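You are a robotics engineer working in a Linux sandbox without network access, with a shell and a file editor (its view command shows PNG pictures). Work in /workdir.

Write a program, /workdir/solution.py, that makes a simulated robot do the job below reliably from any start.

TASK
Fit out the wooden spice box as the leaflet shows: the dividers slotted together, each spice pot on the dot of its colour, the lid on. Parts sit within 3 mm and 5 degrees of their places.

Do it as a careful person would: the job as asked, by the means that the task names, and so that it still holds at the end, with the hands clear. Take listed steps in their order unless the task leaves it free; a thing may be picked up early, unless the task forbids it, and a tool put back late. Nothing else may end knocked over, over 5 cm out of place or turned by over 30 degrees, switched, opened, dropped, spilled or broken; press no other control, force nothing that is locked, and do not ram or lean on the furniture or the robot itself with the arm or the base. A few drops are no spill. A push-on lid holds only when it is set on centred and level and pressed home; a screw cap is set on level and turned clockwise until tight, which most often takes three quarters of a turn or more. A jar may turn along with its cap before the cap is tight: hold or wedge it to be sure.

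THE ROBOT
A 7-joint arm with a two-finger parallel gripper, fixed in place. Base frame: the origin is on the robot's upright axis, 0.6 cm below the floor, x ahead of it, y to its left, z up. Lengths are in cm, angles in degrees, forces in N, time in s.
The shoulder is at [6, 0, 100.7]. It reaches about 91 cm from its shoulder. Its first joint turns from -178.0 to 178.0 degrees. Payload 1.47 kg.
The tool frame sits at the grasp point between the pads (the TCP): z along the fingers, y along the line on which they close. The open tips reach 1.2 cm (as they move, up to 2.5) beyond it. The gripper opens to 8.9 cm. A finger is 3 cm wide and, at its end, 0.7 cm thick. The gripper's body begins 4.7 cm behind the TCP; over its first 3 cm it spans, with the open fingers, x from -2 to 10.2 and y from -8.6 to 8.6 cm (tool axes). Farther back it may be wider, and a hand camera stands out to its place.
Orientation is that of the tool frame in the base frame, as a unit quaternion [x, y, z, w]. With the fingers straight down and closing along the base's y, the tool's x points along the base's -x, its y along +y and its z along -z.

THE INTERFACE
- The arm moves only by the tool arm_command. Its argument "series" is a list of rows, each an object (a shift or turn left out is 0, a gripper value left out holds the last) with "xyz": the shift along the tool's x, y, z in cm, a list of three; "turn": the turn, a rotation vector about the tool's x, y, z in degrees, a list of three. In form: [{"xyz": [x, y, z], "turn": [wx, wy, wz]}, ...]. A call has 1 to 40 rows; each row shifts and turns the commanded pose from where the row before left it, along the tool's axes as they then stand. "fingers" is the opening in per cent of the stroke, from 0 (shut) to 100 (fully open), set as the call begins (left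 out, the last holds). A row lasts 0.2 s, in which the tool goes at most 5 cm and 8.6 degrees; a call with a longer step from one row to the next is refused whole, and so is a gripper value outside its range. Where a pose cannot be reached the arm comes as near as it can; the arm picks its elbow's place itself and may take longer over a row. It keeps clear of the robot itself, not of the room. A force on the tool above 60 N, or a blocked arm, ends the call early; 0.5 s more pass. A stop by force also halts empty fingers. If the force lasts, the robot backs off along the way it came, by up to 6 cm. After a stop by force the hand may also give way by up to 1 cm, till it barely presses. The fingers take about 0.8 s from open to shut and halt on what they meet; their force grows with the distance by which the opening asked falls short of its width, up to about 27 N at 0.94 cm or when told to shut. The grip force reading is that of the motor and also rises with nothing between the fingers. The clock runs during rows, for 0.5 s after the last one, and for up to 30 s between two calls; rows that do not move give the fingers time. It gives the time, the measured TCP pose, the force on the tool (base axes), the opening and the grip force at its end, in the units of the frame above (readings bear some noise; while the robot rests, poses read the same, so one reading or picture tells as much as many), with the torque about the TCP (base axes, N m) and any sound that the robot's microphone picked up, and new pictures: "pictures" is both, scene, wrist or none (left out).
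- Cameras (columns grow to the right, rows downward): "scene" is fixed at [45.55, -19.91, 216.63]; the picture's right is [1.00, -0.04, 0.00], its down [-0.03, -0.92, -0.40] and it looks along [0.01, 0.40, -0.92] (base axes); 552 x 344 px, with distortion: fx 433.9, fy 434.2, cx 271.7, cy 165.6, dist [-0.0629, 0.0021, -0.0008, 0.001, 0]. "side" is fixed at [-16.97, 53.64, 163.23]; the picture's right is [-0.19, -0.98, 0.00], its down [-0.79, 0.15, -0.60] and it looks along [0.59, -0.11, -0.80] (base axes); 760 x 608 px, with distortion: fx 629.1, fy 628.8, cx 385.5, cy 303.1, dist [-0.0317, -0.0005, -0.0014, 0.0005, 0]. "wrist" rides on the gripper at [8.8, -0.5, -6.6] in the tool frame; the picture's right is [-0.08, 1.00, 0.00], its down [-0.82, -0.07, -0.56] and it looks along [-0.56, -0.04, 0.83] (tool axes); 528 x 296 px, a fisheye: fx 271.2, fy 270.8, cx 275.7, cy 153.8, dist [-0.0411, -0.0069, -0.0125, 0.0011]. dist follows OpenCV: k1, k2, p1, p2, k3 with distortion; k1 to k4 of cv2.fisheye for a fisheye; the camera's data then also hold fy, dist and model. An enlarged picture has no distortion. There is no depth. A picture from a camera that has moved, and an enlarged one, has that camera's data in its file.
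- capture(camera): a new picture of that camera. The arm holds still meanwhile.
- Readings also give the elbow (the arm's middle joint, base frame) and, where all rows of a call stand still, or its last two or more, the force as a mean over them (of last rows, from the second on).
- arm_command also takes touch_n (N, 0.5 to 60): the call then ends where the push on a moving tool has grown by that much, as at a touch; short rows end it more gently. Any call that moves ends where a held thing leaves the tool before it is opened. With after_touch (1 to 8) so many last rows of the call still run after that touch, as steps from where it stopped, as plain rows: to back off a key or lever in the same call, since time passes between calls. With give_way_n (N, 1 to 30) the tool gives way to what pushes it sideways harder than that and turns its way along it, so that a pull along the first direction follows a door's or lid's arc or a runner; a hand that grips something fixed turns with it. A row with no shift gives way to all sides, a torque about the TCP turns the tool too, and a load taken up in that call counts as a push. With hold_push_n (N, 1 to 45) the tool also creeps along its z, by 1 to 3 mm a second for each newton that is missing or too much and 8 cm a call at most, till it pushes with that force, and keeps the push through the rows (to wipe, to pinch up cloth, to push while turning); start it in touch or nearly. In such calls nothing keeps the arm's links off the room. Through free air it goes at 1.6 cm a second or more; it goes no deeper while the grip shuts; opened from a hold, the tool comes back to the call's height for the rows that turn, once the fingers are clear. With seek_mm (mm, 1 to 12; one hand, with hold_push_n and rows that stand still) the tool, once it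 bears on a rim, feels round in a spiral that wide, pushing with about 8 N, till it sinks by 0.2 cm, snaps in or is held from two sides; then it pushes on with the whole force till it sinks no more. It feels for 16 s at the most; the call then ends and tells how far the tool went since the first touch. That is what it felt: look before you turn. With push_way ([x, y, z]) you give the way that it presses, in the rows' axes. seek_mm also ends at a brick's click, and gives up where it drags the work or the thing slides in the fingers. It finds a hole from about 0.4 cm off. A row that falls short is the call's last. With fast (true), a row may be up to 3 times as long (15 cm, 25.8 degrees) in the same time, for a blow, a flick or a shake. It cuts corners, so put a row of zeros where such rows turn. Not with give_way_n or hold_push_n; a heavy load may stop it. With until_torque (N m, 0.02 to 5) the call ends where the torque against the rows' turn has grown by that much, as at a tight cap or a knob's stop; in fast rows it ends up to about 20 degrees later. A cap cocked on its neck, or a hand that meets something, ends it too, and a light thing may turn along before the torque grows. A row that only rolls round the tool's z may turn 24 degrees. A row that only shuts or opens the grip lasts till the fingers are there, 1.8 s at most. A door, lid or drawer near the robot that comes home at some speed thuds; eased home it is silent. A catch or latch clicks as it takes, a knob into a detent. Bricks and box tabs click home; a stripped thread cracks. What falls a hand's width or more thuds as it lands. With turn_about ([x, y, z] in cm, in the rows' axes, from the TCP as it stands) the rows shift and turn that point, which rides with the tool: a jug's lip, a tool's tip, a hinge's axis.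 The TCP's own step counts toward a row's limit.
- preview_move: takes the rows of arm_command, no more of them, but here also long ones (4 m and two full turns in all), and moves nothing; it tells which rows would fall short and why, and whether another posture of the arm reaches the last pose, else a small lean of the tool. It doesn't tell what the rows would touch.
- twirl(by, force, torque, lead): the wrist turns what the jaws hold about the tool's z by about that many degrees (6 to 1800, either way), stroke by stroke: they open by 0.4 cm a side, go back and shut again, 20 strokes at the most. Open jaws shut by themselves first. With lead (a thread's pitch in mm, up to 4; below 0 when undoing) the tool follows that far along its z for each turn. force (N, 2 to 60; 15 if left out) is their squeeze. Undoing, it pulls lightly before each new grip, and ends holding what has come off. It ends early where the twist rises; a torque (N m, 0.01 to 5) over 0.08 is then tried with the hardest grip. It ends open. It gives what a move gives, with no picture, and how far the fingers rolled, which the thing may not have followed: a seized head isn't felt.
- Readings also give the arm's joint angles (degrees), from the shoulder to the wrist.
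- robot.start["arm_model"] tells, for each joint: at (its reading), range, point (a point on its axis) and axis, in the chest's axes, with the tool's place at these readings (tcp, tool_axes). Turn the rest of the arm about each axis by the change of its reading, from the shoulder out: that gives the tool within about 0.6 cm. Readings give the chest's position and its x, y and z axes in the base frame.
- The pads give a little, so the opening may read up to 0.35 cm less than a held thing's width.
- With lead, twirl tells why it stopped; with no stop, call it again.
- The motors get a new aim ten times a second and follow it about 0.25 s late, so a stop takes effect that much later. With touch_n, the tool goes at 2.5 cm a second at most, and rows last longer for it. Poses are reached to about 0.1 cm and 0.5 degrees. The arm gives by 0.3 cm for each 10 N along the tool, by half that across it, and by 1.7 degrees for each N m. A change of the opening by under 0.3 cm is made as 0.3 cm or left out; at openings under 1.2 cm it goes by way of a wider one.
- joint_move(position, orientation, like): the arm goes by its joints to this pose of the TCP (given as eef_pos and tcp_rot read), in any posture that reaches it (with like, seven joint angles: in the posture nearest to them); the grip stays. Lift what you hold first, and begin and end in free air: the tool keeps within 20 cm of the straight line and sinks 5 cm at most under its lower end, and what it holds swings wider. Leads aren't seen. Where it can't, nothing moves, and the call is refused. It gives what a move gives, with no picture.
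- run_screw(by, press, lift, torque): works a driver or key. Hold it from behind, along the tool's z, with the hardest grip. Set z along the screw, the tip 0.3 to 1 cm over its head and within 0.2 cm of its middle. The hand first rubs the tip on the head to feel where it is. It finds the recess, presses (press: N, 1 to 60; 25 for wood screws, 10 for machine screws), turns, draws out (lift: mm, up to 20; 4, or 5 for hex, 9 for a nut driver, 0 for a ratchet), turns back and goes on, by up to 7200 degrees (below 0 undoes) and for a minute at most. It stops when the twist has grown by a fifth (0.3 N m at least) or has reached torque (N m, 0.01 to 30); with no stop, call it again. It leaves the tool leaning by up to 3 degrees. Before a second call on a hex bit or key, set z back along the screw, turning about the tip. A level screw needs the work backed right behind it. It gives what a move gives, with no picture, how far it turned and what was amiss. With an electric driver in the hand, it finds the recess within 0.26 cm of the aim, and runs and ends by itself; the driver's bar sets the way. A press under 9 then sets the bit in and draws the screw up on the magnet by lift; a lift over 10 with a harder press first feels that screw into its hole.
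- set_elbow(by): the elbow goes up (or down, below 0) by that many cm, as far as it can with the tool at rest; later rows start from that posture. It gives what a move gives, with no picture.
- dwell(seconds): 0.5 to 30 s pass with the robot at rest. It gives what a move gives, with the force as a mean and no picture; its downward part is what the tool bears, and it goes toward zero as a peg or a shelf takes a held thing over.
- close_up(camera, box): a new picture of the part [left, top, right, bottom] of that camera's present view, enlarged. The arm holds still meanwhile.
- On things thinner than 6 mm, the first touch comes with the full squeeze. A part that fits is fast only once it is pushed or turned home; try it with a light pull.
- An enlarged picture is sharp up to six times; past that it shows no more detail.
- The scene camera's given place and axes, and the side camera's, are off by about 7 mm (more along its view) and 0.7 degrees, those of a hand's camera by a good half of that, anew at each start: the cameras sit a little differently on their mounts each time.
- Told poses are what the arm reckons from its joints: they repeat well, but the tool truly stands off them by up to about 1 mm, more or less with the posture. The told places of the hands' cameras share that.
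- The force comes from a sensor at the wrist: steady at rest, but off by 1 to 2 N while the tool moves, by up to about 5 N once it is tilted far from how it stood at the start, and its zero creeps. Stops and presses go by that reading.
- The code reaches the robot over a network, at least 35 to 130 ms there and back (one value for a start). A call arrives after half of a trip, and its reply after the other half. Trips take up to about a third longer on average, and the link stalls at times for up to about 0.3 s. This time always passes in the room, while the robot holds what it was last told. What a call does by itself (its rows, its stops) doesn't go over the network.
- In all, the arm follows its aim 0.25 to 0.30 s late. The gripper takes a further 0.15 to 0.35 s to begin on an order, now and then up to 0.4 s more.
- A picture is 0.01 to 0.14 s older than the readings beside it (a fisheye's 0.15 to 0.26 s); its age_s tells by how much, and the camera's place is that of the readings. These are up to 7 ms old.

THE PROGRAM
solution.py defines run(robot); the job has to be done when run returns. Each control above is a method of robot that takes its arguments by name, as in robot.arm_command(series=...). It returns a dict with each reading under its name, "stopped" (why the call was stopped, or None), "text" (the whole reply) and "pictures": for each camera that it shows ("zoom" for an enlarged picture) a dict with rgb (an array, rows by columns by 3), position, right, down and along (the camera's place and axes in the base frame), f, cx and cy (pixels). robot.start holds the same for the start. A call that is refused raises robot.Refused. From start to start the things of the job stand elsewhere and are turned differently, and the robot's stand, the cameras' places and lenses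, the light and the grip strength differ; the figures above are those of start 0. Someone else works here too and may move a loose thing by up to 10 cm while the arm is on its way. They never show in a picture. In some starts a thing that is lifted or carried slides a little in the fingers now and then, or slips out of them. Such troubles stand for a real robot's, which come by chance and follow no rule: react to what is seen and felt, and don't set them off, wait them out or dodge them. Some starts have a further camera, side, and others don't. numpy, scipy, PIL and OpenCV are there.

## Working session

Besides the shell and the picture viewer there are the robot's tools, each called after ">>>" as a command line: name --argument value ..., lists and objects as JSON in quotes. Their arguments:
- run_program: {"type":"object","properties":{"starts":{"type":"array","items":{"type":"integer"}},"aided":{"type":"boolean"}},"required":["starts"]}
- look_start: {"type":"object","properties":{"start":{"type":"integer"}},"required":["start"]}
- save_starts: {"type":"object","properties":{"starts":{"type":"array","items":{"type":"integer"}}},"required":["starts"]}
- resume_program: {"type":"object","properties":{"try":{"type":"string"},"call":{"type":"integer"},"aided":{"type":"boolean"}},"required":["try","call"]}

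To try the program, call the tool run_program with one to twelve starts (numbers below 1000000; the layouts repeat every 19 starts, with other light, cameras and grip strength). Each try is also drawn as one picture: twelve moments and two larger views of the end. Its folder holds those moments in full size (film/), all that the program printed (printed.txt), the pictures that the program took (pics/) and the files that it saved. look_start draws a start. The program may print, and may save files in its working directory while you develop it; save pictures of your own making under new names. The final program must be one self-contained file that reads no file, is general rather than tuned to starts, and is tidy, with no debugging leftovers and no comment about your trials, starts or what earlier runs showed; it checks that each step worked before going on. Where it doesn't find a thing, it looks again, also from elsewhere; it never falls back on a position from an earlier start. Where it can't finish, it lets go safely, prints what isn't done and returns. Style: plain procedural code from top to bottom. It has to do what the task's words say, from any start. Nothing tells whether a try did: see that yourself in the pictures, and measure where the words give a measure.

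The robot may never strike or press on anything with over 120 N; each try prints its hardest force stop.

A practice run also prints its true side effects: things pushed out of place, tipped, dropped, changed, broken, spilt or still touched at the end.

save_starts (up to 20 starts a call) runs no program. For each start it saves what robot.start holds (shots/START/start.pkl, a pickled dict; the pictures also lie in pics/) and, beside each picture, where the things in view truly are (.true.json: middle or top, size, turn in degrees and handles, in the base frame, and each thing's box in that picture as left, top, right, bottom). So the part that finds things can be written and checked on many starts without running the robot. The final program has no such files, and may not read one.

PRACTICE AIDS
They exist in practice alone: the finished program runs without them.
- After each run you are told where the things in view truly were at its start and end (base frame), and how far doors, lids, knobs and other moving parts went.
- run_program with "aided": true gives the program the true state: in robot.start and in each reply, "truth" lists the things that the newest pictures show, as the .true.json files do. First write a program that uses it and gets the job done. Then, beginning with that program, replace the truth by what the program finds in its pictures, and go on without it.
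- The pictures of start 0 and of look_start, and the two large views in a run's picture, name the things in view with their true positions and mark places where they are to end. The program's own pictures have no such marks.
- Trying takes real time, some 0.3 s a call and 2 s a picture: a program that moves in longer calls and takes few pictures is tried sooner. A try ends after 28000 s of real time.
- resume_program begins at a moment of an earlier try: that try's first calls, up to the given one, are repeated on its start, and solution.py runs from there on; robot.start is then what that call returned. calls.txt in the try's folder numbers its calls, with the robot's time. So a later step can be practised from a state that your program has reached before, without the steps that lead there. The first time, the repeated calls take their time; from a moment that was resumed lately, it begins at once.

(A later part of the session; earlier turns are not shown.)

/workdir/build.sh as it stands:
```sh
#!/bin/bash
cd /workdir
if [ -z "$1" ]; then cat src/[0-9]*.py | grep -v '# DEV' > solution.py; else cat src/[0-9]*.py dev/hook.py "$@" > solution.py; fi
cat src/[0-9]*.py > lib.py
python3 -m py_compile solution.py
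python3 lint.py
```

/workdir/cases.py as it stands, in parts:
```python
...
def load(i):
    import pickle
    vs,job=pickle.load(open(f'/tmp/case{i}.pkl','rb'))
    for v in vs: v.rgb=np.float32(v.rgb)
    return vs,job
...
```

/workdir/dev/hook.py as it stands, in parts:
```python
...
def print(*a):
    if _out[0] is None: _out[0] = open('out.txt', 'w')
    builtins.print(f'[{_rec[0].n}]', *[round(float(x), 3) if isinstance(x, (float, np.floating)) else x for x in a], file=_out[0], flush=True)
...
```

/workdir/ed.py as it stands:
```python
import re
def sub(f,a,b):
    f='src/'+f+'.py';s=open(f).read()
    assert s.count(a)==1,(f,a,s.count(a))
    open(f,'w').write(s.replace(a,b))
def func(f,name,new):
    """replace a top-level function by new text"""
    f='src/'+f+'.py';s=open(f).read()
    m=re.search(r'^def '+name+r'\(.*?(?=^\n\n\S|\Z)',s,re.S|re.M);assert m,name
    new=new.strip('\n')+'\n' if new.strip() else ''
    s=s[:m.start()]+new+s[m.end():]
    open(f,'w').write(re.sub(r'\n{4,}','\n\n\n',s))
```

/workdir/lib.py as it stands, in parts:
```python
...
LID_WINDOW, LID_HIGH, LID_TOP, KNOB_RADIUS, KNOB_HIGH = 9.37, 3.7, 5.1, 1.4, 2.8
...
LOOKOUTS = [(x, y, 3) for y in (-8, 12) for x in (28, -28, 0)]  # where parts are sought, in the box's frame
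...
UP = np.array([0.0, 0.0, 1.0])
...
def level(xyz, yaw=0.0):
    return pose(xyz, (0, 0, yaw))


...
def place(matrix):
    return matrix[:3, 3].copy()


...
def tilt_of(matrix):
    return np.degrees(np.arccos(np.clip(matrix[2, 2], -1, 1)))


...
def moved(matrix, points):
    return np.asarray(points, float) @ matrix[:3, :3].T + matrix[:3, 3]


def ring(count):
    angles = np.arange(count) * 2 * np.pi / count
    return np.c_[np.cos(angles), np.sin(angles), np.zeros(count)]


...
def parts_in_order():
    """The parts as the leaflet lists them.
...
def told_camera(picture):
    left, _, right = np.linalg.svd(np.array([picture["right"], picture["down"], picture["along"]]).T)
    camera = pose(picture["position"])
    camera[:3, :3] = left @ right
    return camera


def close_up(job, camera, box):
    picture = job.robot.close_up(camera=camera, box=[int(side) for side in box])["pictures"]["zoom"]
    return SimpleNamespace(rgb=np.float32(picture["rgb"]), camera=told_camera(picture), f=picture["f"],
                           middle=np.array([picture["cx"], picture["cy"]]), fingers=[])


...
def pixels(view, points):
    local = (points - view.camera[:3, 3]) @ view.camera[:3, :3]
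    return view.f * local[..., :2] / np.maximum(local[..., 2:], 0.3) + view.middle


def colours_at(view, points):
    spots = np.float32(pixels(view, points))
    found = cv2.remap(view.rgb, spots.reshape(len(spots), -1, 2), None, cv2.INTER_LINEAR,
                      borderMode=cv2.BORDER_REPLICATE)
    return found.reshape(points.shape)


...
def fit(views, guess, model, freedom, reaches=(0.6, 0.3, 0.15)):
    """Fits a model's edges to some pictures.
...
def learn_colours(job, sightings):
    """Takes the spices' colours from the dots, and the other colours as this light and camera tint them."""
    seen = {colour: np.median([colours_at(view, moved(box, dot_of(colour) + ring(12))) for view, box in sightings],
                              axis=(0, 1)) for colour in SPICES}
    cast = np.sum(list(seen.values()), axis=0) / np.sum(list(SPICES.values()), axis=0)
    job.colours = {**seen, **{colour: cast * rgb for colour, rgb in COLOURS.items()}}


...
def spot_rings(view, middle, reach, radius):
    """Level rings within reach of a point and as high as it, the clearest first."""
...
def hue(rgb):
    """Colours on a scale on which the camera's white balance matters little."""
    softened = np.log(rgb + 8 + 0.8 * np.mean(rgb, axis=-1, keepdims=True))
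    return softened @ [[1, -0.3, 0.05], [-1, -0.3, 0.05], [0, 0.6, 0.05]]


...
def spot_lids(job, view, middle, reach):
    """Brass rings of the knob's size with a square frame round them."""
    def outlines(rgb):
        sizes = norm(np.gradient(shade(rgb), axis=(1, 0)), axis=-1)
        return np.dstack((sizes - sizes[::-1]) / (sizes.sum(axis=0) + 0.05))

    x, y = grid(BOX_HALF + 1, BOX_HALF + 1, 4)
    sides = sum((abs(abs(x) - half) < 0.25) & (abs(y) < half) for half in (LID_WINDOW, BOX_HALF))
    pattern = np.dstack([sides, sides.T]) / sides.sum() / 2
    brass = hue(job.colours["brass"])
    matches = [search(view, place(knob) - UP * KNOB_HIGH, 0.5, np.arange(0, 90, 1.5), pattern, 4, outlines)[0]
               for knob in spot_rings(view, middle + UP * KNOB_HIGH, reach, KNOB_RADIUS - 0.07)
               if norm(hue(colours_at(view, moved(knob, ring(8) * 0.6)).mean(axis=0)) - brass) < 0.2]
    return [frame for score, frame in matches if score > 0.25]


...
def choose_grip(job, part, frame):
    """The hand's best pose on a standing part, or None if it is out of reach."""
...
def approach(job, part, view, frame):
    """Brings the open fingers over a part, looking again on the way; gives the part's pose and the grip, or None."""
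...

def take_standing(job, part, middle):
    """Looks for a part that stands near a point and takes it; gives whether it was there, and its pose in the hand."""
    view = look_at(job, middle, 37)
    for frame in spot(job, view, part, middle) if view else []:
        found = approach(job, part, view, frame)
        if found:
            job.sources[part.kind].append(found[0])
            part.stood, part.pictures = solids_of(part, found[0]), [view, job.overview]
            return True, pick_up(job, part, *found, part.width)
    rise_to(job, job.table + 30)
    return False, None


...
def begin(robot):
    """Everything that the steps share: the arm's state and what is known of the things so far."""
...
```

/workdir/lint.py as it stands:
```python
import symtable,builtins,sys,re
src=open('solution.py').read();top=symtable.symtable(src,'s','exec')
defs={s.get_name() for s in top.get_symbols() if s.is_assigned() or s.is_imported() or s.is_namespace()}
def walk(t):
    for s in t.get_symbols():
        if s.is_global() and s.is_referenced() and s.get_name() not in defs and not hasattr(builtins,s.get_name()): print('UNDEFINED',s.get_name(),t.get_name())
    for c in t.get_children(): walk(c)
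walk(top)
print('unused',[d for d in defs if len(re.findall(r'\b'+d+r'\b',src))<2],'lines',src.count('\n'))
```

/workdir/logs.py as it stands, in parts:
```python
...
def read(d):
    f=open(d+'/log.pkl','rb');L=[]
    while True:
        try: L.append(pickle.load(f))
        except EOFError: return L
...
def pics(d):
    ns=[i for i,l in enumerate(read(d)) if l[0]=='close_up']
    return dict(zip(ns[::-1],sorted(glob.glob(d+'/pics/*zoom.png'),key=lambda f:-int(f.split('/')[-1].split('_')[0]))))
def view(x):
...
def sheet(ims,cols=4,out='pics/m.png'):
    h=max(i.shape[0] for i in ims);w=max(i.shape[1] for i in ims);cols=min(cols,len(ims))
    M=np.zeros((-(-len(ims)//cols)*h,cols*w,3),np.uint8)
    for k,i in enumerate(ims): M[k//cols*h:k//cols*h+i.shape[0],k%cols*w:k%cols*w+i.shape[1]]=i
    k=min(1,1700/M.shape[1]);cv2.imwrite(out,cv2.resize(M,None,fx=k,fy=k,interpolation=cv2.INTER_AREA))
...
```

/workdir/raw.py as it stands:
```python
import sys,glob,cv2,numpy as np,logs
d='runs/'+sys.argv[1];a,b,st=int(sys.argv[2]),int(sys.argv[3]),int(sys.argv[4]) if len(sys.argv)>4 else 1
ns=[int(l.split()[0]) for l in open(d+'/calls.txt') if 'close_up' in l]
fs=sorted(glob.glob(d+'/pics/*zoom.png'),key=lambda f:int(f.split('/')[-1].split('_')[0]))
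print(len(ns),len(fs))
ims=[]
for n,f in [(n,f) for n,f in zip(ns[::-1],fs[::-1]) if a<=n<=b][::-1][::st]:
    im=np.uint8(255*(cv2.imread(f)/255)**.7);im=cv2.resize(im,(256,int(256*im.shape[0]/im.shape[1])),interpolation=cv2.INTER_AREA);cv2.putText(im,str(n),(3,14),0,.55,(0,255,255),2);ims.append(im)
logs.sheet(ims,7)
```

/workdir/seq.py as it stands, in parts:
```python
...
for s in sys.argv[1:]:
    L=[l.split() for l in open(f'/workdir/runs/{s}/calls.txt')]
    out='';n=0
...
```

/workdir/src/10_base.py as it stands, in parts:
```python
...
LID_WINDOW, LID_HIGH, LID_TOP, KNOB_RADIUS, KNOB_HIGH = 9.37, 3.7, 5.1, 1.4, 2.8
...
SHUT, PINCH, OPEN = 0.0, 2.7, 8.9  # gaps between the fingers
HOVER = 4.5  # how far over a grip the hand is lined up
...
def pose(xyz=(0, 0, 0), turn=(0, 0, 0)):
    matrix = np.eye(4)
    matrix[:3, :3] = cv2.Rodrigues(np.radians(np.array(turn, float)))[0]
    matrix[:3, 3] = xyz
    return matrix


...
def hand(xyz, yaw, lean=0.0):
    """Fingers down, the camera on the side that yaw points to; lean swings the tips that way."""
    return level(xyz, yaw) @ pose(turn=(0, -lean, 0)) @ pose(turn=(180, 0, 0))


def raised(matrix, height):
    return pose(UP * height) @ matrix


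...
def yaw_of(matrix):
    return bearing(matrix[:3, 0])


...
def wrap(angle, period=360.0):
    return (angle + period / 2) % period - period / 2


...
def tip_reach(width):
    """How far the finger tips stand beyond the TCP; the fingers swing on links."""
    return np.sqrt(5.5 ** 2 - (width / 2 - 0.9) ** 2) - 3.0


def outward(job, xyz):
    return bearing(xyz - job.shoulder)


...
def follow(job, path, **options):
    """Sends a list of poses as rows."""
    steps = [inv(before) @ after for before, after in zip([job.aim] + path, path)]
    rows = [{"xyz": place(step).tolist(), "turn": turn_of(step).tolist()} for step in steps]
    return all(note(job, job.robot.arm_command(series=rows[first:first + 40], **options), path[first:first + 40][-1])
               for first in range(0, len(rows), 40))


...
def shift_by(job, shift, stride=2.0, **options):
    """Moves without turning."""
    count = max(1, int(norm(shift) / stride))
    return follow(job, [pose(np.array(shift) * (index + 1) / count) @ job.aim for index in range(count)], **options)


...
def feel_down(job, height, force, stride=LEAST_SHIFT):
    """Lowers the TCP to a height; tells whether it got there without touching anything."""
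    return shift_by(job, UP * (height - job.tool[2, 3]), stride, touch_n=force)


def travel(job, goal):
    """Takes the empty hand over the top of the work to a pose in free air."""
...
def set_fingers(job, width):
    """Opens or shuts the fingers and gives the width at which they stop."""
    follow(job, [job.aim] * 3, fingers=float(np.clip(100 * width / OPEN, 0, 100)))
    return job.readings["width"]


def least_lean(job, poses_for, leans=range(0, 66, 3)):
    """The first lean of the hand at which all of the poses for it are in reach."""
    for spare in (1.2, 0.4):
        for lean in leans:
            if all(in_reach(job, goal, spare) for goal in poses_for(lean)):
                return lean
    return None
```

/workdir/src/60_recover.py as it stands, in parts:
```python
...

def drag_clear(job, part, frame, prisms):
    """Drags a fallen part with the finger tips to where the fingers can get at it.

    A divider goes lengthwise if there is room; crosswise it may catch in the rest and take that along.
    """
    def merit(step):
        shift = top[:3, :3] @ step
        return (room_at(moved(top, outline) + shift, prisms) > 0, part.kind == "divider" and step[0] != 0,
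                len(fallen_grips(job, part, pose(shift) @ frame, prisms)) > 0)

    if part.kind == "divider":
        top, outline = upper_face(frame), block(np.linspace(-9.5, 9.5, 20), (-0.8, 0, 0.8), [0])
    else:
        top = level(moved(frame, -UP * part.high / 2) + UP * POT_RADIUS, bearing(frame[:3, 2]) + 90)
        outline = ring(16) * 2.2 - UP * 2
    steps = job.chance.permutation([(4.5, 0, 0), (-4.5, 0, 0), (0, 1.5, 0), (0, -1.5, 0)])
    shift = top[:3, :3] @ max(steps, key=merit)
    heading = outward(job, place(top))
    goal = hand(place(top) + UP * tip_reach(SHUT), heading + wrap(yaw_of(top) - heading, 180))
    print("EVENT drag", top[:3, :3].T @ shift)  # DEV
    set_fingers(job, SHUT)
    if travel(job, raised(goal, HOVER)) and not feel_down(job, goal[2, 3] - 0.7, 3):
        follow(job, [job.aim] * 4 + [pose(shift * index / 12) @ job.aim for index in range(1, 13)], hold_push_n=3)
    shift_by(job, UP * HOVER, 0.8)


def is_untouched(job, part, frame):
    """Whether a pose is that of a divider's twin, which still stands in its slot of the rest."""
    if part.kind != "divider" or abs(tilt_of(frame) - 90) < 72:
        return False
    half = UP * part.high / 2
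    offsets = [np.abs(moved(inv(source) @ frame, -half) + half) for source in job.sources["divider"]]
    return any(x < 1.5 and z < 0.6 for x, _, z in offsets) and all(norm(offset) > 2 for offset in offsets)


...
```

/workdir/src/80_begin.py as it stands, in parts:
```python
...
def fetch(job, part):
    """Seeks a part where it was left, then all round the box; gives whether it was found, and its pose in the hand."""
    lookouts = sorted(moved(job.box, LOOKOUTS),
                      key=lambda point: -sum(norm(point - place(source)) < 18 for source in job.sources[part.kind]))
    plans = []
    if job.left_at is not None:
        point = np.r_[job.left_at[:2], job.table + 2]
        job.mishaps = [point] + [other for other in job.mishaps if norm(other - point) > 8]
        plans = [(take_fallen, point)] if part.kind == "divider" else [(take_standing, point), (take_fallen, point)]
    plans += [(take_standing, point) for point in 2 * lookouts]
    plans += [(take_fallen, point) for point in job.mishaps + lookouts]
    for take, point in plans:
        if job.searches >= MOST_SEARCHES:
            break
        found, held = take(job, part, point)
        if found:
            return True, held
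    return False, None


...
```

View /workdir/pics/m.png

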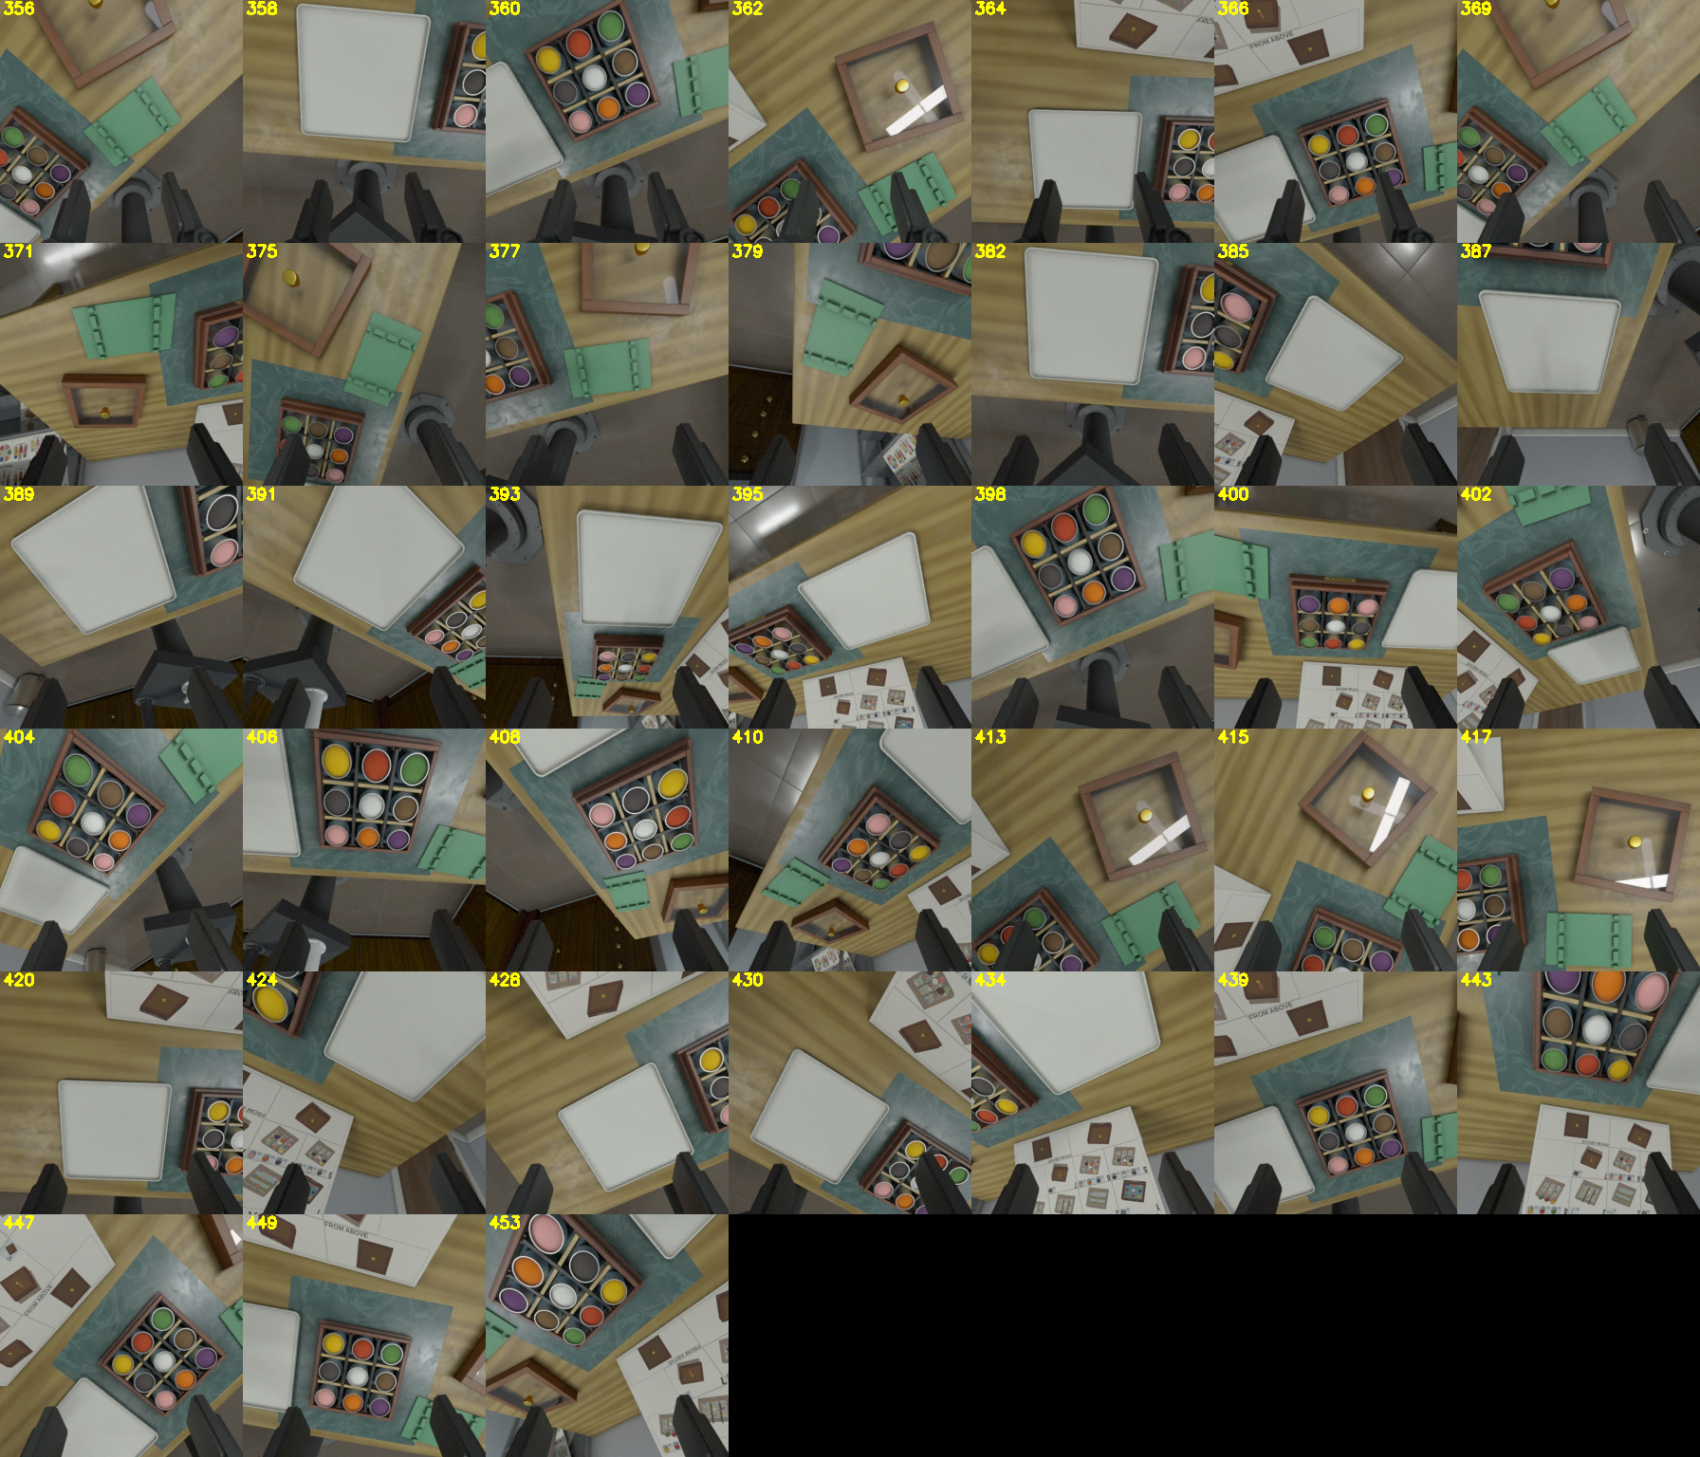

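```bash
cd /workdir && python3 raw.py 027_start51234 351 455 && cp pics/m.png pics/m1.png && python3 raw.py 027_start4016 342 354 && cp pics/m.png pics/m2.png && python3 -c "
import cv2,numpy as np
ims=[cv2.imread(f'pics/m{i}.png') for i in (1,2)]
w=max(i.shape[1] for i in ims)
cv2.imwrite('pics/m.png',np.vstack([np.pad(i,((0,10),(0,w-i.shape[1]),(0,0))) for i in ims]))"; ls runs/027_start51234/pics | tail -4; cat runs/027_start51234/pics/$(ls runs/027_start51234/pics | grep json | tail -1)
```

```text
130 130
130 130
506_zoom.json
506_zoom.png
508_zoom.json
508_zoom.png
{"position": [59.58, 41.08, 106.81], "right": [0.9803, 0.1967, 0.014], "down": [0.1632, -0.8496, 0.5016], "along": [0.1106, -0.4895, -0.8649], "f": 283.1, "cx": 264.4, "cy": 274.0, "age_s": 0.198}
```

View /workdir/pics/m.png

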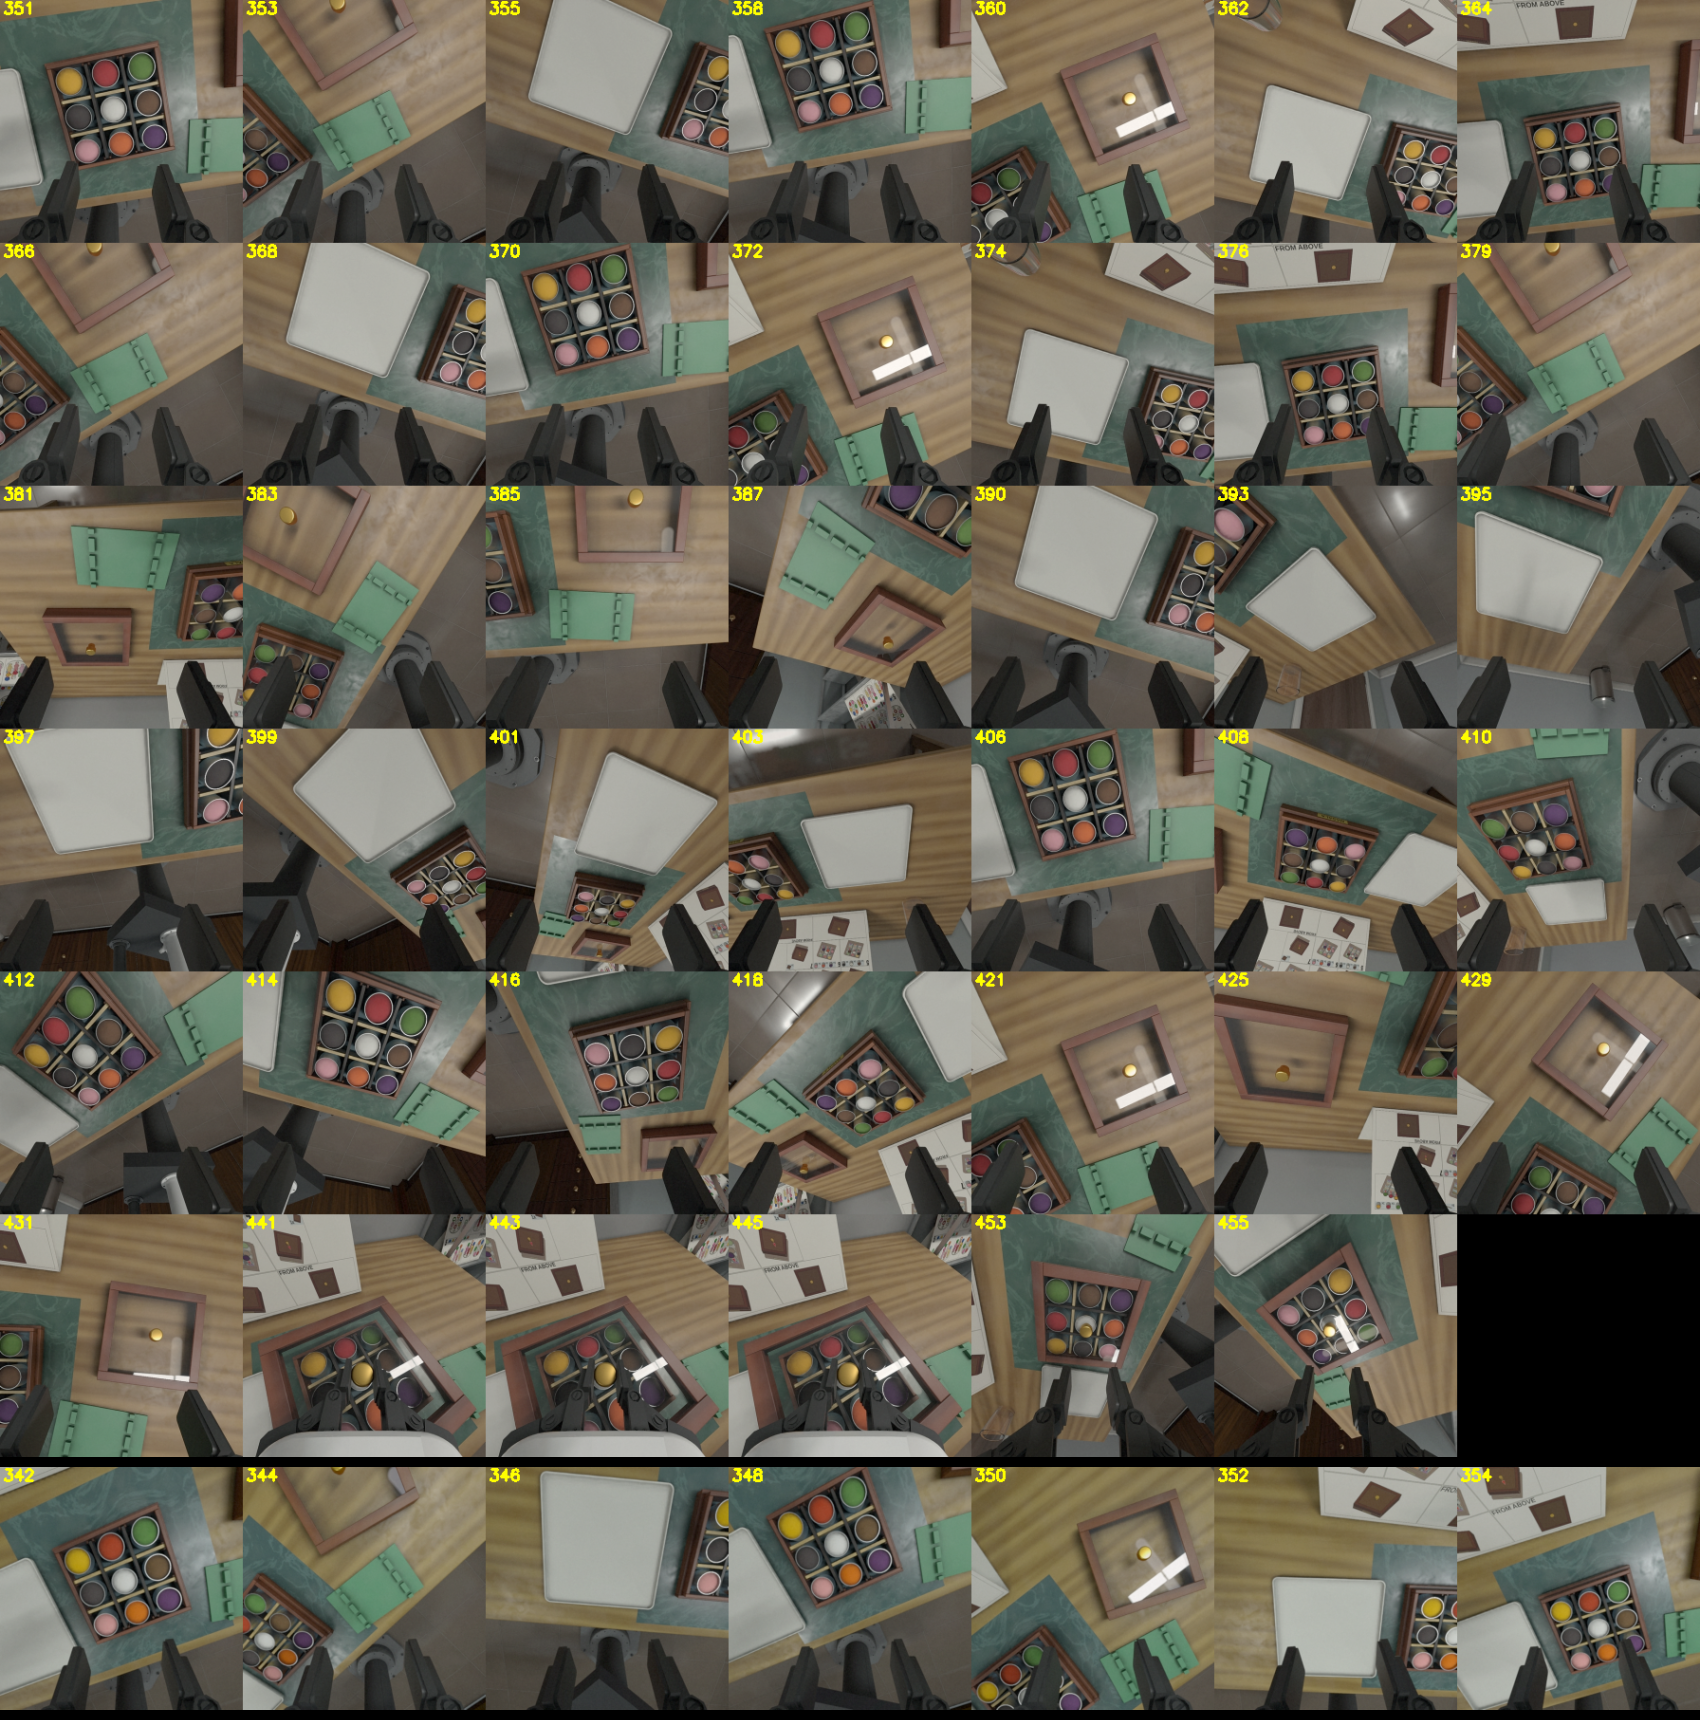

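```bash
cd /workdir && cat > rawv.py <<'E'
import glob,json,cv2,numpy as np
from lib import *
def rawview(run,n):
    d='runs/'+run
    ns=[int(l.split()[0]) for l in open(d+'/calls.txt') if 'close_up' in l]
    fs=sorted(glob.glob(d+'/pics/*zoom.png'),key=lambda f:int(f.split('/')[-1].split('_')[0]))
    f=dict(zip(ns[::-1],fs[::-1]))[n];p=json.load(open(f[:-3]+'json'))
    return SimpleNamespace(rgb=np.float32(cv2.imread(f)[...,::-1]),camera=told_camera(p),f=p['f'],middle=np.array([p['cx'],p['cy']]),fingers=[])
def rawjob(run,c,yaw):
    job=SimpleNamespace(box=level(np.subtract(c,(0,0,1.2)),yaw),fitted=[],pots=[]);job.table=job.box[2,3]-.8
    S=[]
    for n in (6,8,10):
        v=rawview(run,n);b,_=fit([v],job.box,dot_edges,(3,3,3,2,2,5),(1.2,.6,.3,.2));S.append((v,b))
    learn_colours(job,S);return job
E
cat > /tmp/r.py <<'E'
from rawv import *
np.set_printoptions(precision=2,suppress=True)
ims=[]
for run,c,yaw,ns in (('027_start51234',(60.9,29,75.8),-48,(360,372,421)),('027_start4016',(64.7,24.5,76.6),-51,(350,362,413))):
    job=rawjob(run,c,yaw)
    for n in ns:
        v=rawview(run,n);m=np.r_[moved(job.box,(28,12,0))[:2],job.table+LID_HIGH]
        for k in spot_rings(v,m+UP*KNOB_HIGH,24,KNOB_RADIUS-.07):
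            print(run,n,place(k),[(r,round(float(norm(hue(colours_at(v,moved(k,ring(8)*r)).mean(0))-hue(job.colours['brass']))),2)) for r in (.6,1,1.2)],colours_at(v,moved(k,ring(8)*.6)).mean(0),job.colours['brass'])
            x,y=np.int32(pixels(v,place(k)));ims.append(cv2.resize(np.uint8(v.rgb[y-30:y+30,x-30:x+30,::-1]),None,fx=4,fy=4))
        print('  ->',[place(f) for f in spot_lids(job,v,m,24)])
import logs;logs.sheet(ims,6)
E
PYTHONPATH=.:$PYTHONPATH python3 /tmp/r.py
```

```text
027_start51234 360 [93.18  8.97 80.3 ] [(0.6, 0.21), (1, 0.23), (1.2, 0.2)] [250.34 224.5  139.88] [145.35 113.33  38.24]
027_start51234 360 [90.93 -0.53 80.3 ] [(0.6, 0.36), (1, 0.35), (1.2, 0.32)] [31.65 30.42 28.27] [145.35 113.33  38.24]
  -> []
027_start51234 372 [93.18  8.97 80.3 ] [(0.6, 0.22), (1, 0.24), (1.2, 0.19)] [251.79 229.44 145.  ] [145.35 113.33  38.24]
  -> []
027_start51234 421 [93.18  8.97 80.3 ] [(0.6, 0.21), (1, 0.23), (1.2, 0.17)] [244.05 216.91 138.36] [145.35 113.33  38.24]
027_start51234 421 [76.43  0.85 80.3 ] [(0.6, 0.47), (1, 0.49), (1.2, 0.47)] [63.29 94.35 72.07] [145.35 113.33  38.24]
027_start51234 421 [90.8 -0.4 80.3] [(0.6, 0.36), (1, 0.34), (1.2, 0.32)] [30.09 28.6  26.49] [145.35 113.33  38.24]
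  -> []
027_start4016 350 [96.77  0.92 81.1 ] [(0.6, 0.15), (1, 0.18), (1.2, 0.15)] [213.27 196.22  93.14] [147.07 115.83  40.13]
027_start4016 350 [73.9   5.29 81.1 ] [(0.6, 0.53), (1, 0.54), (1.2, 0.52)] [53.1  93.39 65.84] [147.07 115.83  40.13]
  -> [array([96.77,  0.92, 78.3 ])]
027_start4016 362 [96.9   0.92 81.1 ] [(0.6, 0.14), (1, 0.17), (1.2, 0.21)] [209.85 192.    86.87] [147.07 115.83  40.13]
  -> [array([96.66,  0.83, 78.3 ])]
027_start4016 413 [96.9   0.92 81.1 ] [(0.6, 0.13), (1, 0.16), (1.2, 0.19)] [185.94 170.26  76.8 ] [147.07 115.83  40.13]
  -> [array([96.66,  0.83, 78.3 ])]
```

View /workdir/pics/m.png

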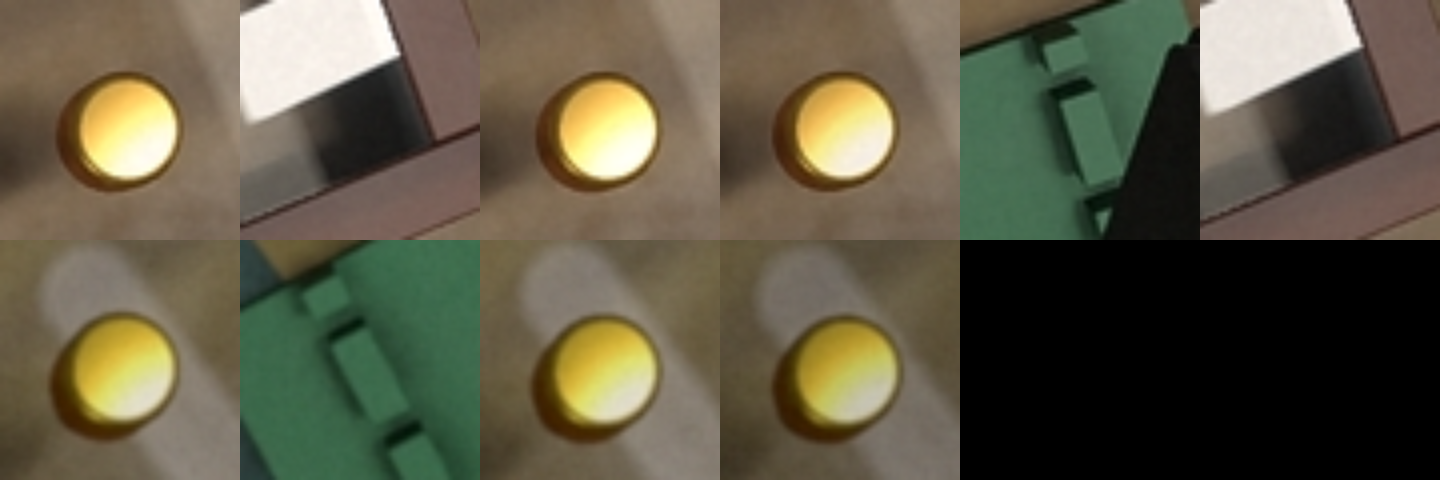

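```bash
cd /workdir && cat > /tmp/e.py <<'E'
from ed import *
sub('40_parts','''    brass = hue(job.colours["brass"])
''','''    brass, spots = hue(job.colours["brass"]), np.vstack([ring(12) * radius for radius in (0.6, 1.0, 1.3)])
''')
sub('40_parts','if norm(hue(colours_at(view, moved(knob, ring(8) * 0.6)).mean(axis=0)) - brass) < 0.2]',
 'if norm(hue(colours_at(view, moved(knob, spots))) - brass, axis=1).min() < 0.2]')
sub('40_parts','''"""Brass rings of the knob's size with a square frame round them."""''','''"""Rings of the knob's size, brass where they don't glare, with a square frame round them."""''')
sub('50_handle','''def take_standing(''','''def drag(job, goal, shift, push):
    """Sets the shut finger tips on a part and draws it along the table."""
    set_fingers(job, SHUT)
    if travel(job, raised(goal, HOVER)) and not feel_down(job, goal[2, 3] - 0.7, 3):
        follow(job, [job.aim] * 4 + [pose(shift * index / 12) @ job.aim for index in range(1, 13)],
               hold_push_n=push, push_way=(-job.aim[2, :3]).tolist())
    shift_by(job, UP * HOVER, 0.8)


def draw_nearer(job, frame):
    """Draws the lid towards the robot by its near side, for when its knob is out of reach."""
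    facing = level(place(frame), outward(job, place(frame)))

    def touching(lean):
        return facing @ hand((1.3 - LID_WINDOW, 0, 0), 0, lean) @ pose((0, 0, -tip_reach(SHUT)))

    lean = least_lean(job, lambda lean: [raised(touching(lean), up) for up in (0, 12)])
    if lean is not None:
        drag(job, touching(lean), -4.5 * facing[:3, 0], 5)
    job.left_at = place(frame)


def take_standing(''')
sub('50_handle','''        found = approach(job, part, view, frame)
''','''        if part.kind == "lid" and choose_grip(job, part, frame) is None:
            draw_nearer(job, frame)
            return True, None
        found = approach(job, part, view, frame)
''')
sub('60_recover','''    shift = top[:3, :3] @ max(steps, key=merit)
    heading = outward(job, place(top))
    goal = hand(place(top) + UP * tip_reach(SHUT), heading + wrap(yaw_of(top) - heading, 180))
    set_fingers(job, SHUT)
    if travel(job, raised(goal, HOVER)) and not feel_down(job, goal[2, 3] - 0.7, 3):
        follow(job, [job.aim] * 4 + [pose(shift * index / 12) @ job.aim for index in range(1, 13)], hold_push_n=3)
    shift_by(job, UP * HOVER, 0.8)
''','''    heading = outward(job, place(top))
    goal = hand(place(top) + UP * tip_reach(SHUT), heading + wrap(yaw_of(top) - heading, 180))
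    drag(job, goal, top[:3, :3] @ max(steps, key=merit), 3)
''') if '# DEV' not in open('src/60_recover.py').read().split('def drag_clear')[1].split('def is_untouched')[0] else print('DEV inside')
sub('80_begin','for point in 2 * lookouts]','for point in [*lookouts, *(lookouts + job.box[:3, :3] @ (3, -3, 0))]]')
E
PYTHONPATH=. python3 /tmp/e.py; grep -n -A28 "^def drag_clear" src/60_recover.py | tail -14
python3 raw.py 027_start4018 20 147 && cp pics/m.png pics/m1.png && python3 raw.py 027_start4018 335 374 && cp pics/m.png pics/m2.png && python3 -c "
import cv2,numpy as np
ims=[cv2.imread(f'pics/m{i}.png') for i in (1,2)]
w=max(i.shape[1] for i in ims)
cv2.imwrite('pics/m.png',np.vstack([np.pad(i,((0,10),(0,w-i.shape[1]),(0,0))) for i in ims]))"
```

```text
DEV inside
143-    steps = job.chance.permutation([(4.5, 0, 0), (-4.5, 0, 0), (0, 1.5, 0), (0, -1.5, 0)])
144-    shift = top[:3, :3] @ max(steps, key=merit)
145-    heading = outward(job, place(top))
146-    goal = hand(place(top) + UP * tip_reach(SHUT), heading + wrap(yaw_of(top) - heading, 180))
147-    print("EVENT drag", top[:3, :3].T @ shift)  # DEV
148-    set_fingers(job, SHUT)
149-    if travel(job, raised(goal, HOVER)) and not feel_down(job, goal[2, 3] - 0.7, 3):
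150-        follow(job, [job.aim] * 4 + [pose(shift * index / 12) @ job.aim for index in range(1, 13)], hold_push_n=3)
151-    shift_by(job, UP * HOVER, 0.8)
152-
153-
154-def is_untouched(job, part, frame):
155-    """Whether a pose is that of a divider's twin, which still stands in its slot of the rest."""
156-    if part.kind != "divider" or abs(tilt_of(frame) - 90) < 72:
137 137
137 137
```

View /workdir/pics/m.png

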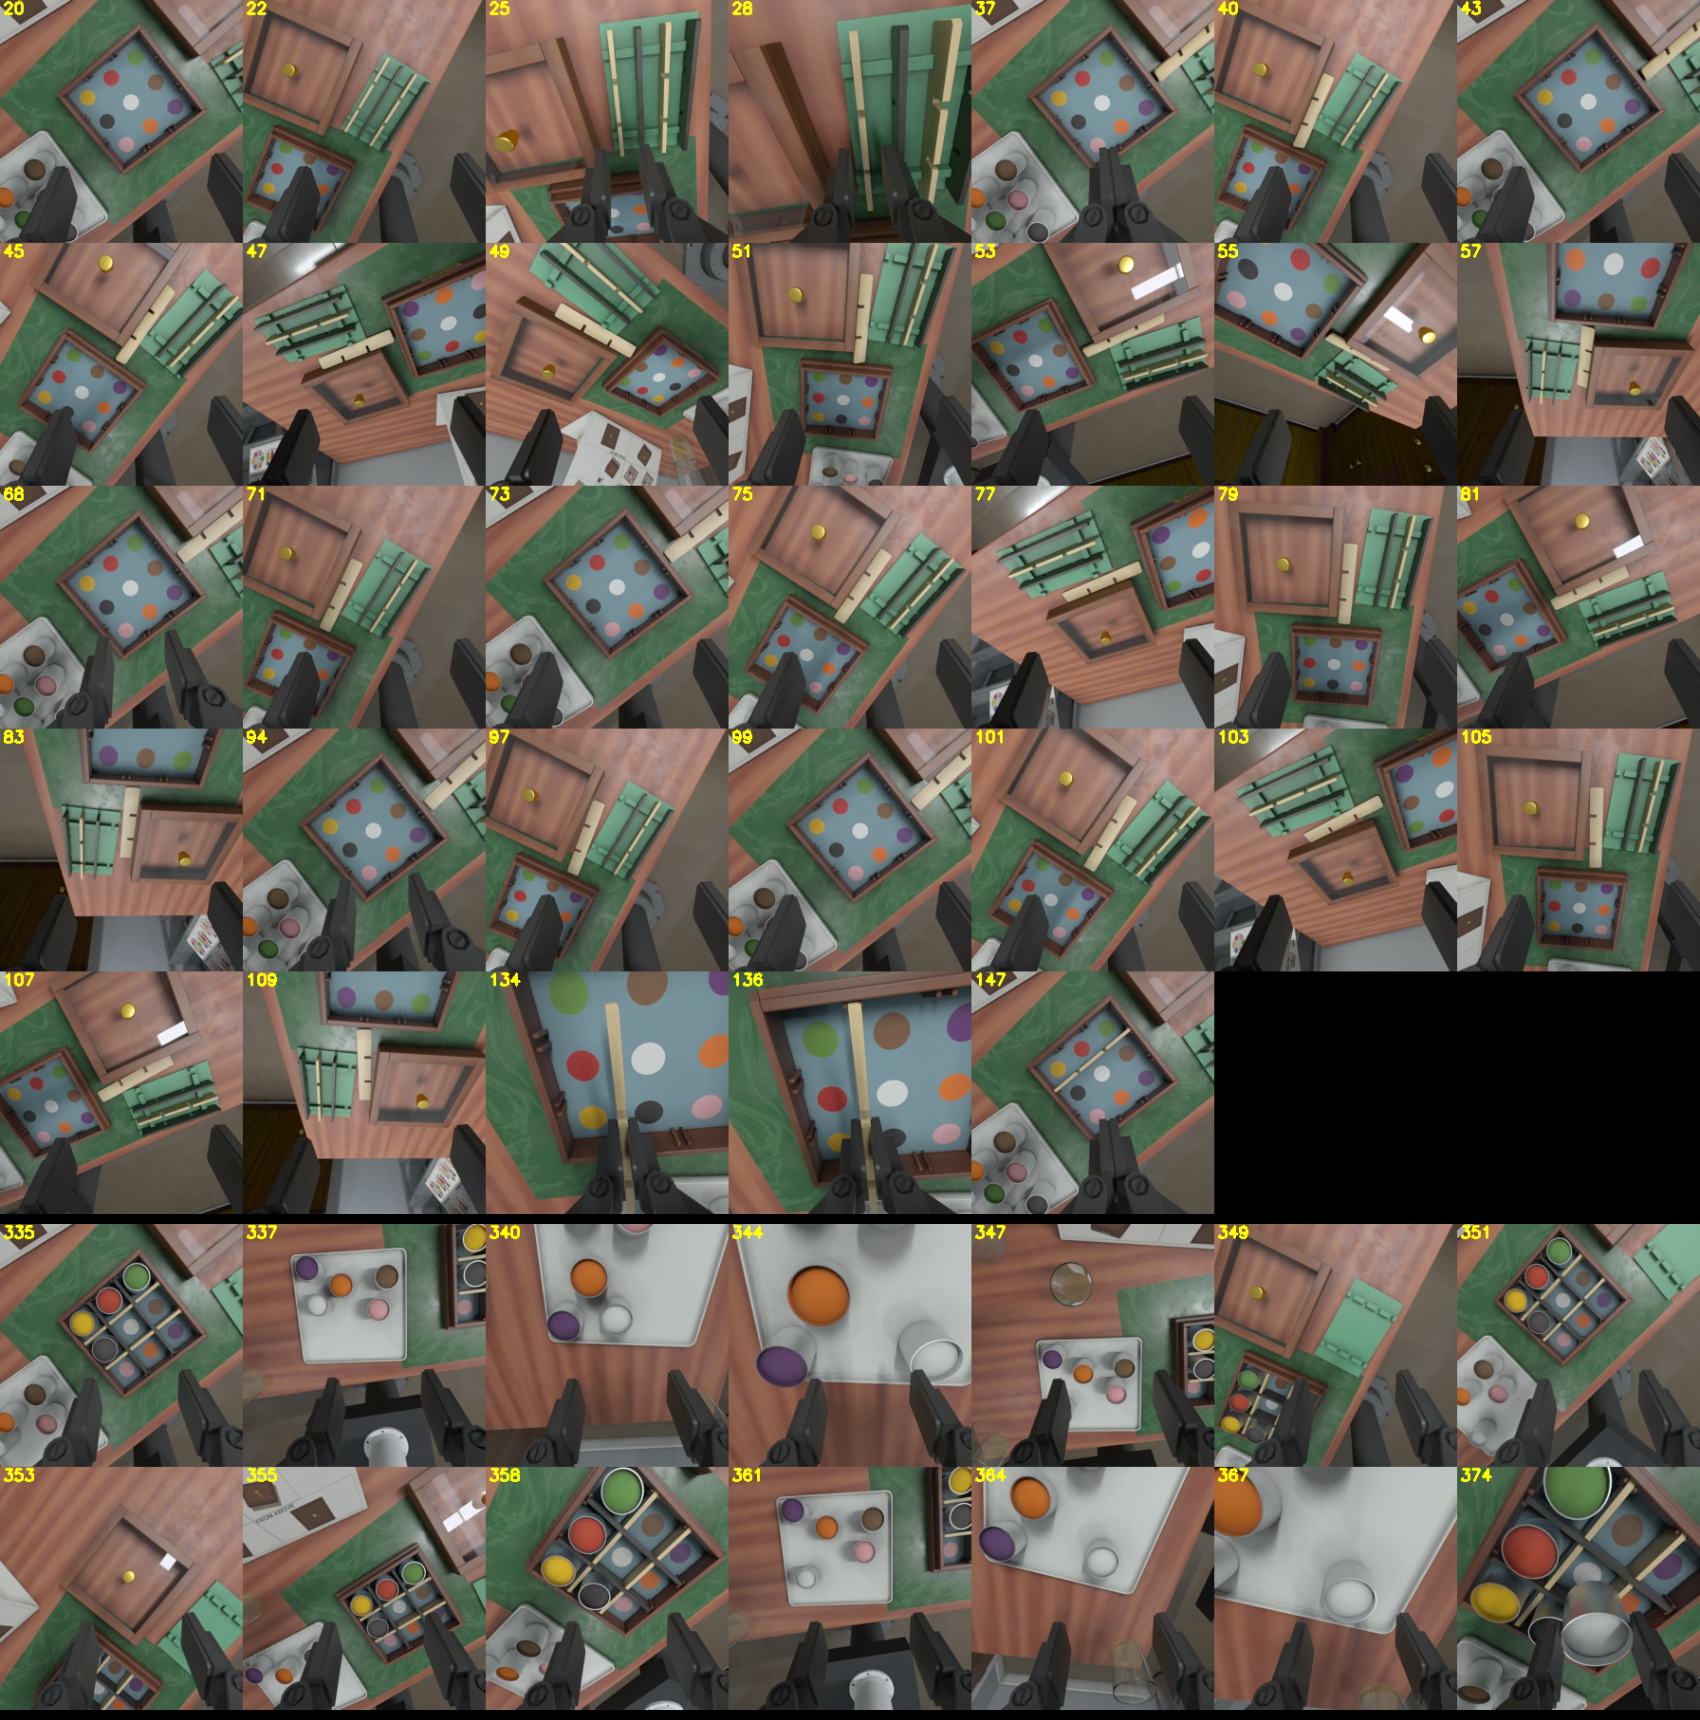

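```bash
cd /workdir && cat > /tmp/e.py <<'E'
from ed import *
sub('60_recover','''    shift = top[:3, :3] @ max(steps, key=merit)
    heading = outward(job, place(top))
    goal = hand(place(top) + UP * tip_reach(SHUT), heading + wrap(yaw_of(top) - heading, 180))
    print("EVENT drag", top[:3, :3].T @ shift)  # DEV
    set_fingers(job, SHUT)
    if travel(job, raised(goal, HOVER)) and not feel_down(job, goal[2, 3] - 0.7, 3):
        follow(job, [job.aim] * 4 + [pose(shift * index / 12) @ job.aim for index in range(1, 13)], hold_push_n=3)
    shift_by(job, UP * HOVER, 0.8)
''','''    heading = outward(job, place(top))
    goal = hand(place(top) + UP * tip_reach(SHUT), heading + wrap(yaw_of(top) - heading, 180))
    drag(job, goal, top[:3, :3] @ max(steps, key=merit), 3)
''')
sub('50_handle','''along the table."""
''','''along the table."""
    print("EVENT drag", shift)  # DEV
''')
E
PYTHONPATH=. python3 /tmp/e.py && ./build.sh && PYTHONPATH=.:$PYTHONPATH python3 /tmp/r.py | grep -e '->'; awk 'length>120' solution.py; cat > /tmp/r2.py <<'E'
import pickle,glob,lib
from lib import *
st=pickle.load(open(sorted(glob.glob('shots/*/start.pkl'))[0],'rb'))
job=begin(SimpleNamespace(start=st))
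lid=parts_in_order()[-1]
job.box=level((64.7,24.5,76.6-1.2),-50);job.table=job.box[2,3]-.8
lib.drag=lambda job,goal,shift,push:print('  drag',place(goal).round(1),round(180-tilt_of(goal)),shift.round(1))
for x in (95,97,99,101,103):
    print(x);draw_nearer(job,level((x,.6,job.table+3.7),-69))
l=sorted(moved(job.box, LOOKOUTS),key=lambda p:0);print(np.array([*l,*(l+job.box[:3,:3]@(3,-3,0))]).round(1))
E
PYTHONPATH=.:$PYTHONPATH python3 /tmp/r2.py
```

```text
unused ['run'] lines 1577
  -> [array([92.98,  8.82, 77.5 ])]
  -> [array([92.98,  8.82, 77.5 ])]
  -> [array([92.98,  8.82, 77.5 ])]
  -> [array([96.77,  0.92, 78.3 ])]
  -> [array([96.66,  0.83, 78.3 ])]
  -> [array([96.66,  0.83, 78.3 ])]
95
  drag [85.8  0.5 80.5] 27 [-4.5 -0.  -0. ]
97
  drag [87.7  0.5 80.4] 30 [-4.5 -0.  -0. ]
99
  drag [89.5  0.5 80.3] 36 [-4.5 -0.  -0. ]
101
  drag [91.3  0.5 80.1] 42 [-4.5 -0.  -0. ]
103
  drag [92.9  0.5 79.6] 57 [-4.5 -0.  -0. ]
[[76.6 -2.1 78.4]
 [40.6 40.8 78.4]
 [58.6 19.4 78.4]
 [91.9 10.8 78.4]
 [55.9 53.7 78.4]
 [73.9 32.2 78.4]
 [76.2 -6.3 78.4]
 [40.2 36.6 78.4]
 [58.2 15.1 78.4]
 [91.5  6.5 78.4]
 [55.5 49.4 78.4]
 [73.5 28.  78.4]]
```

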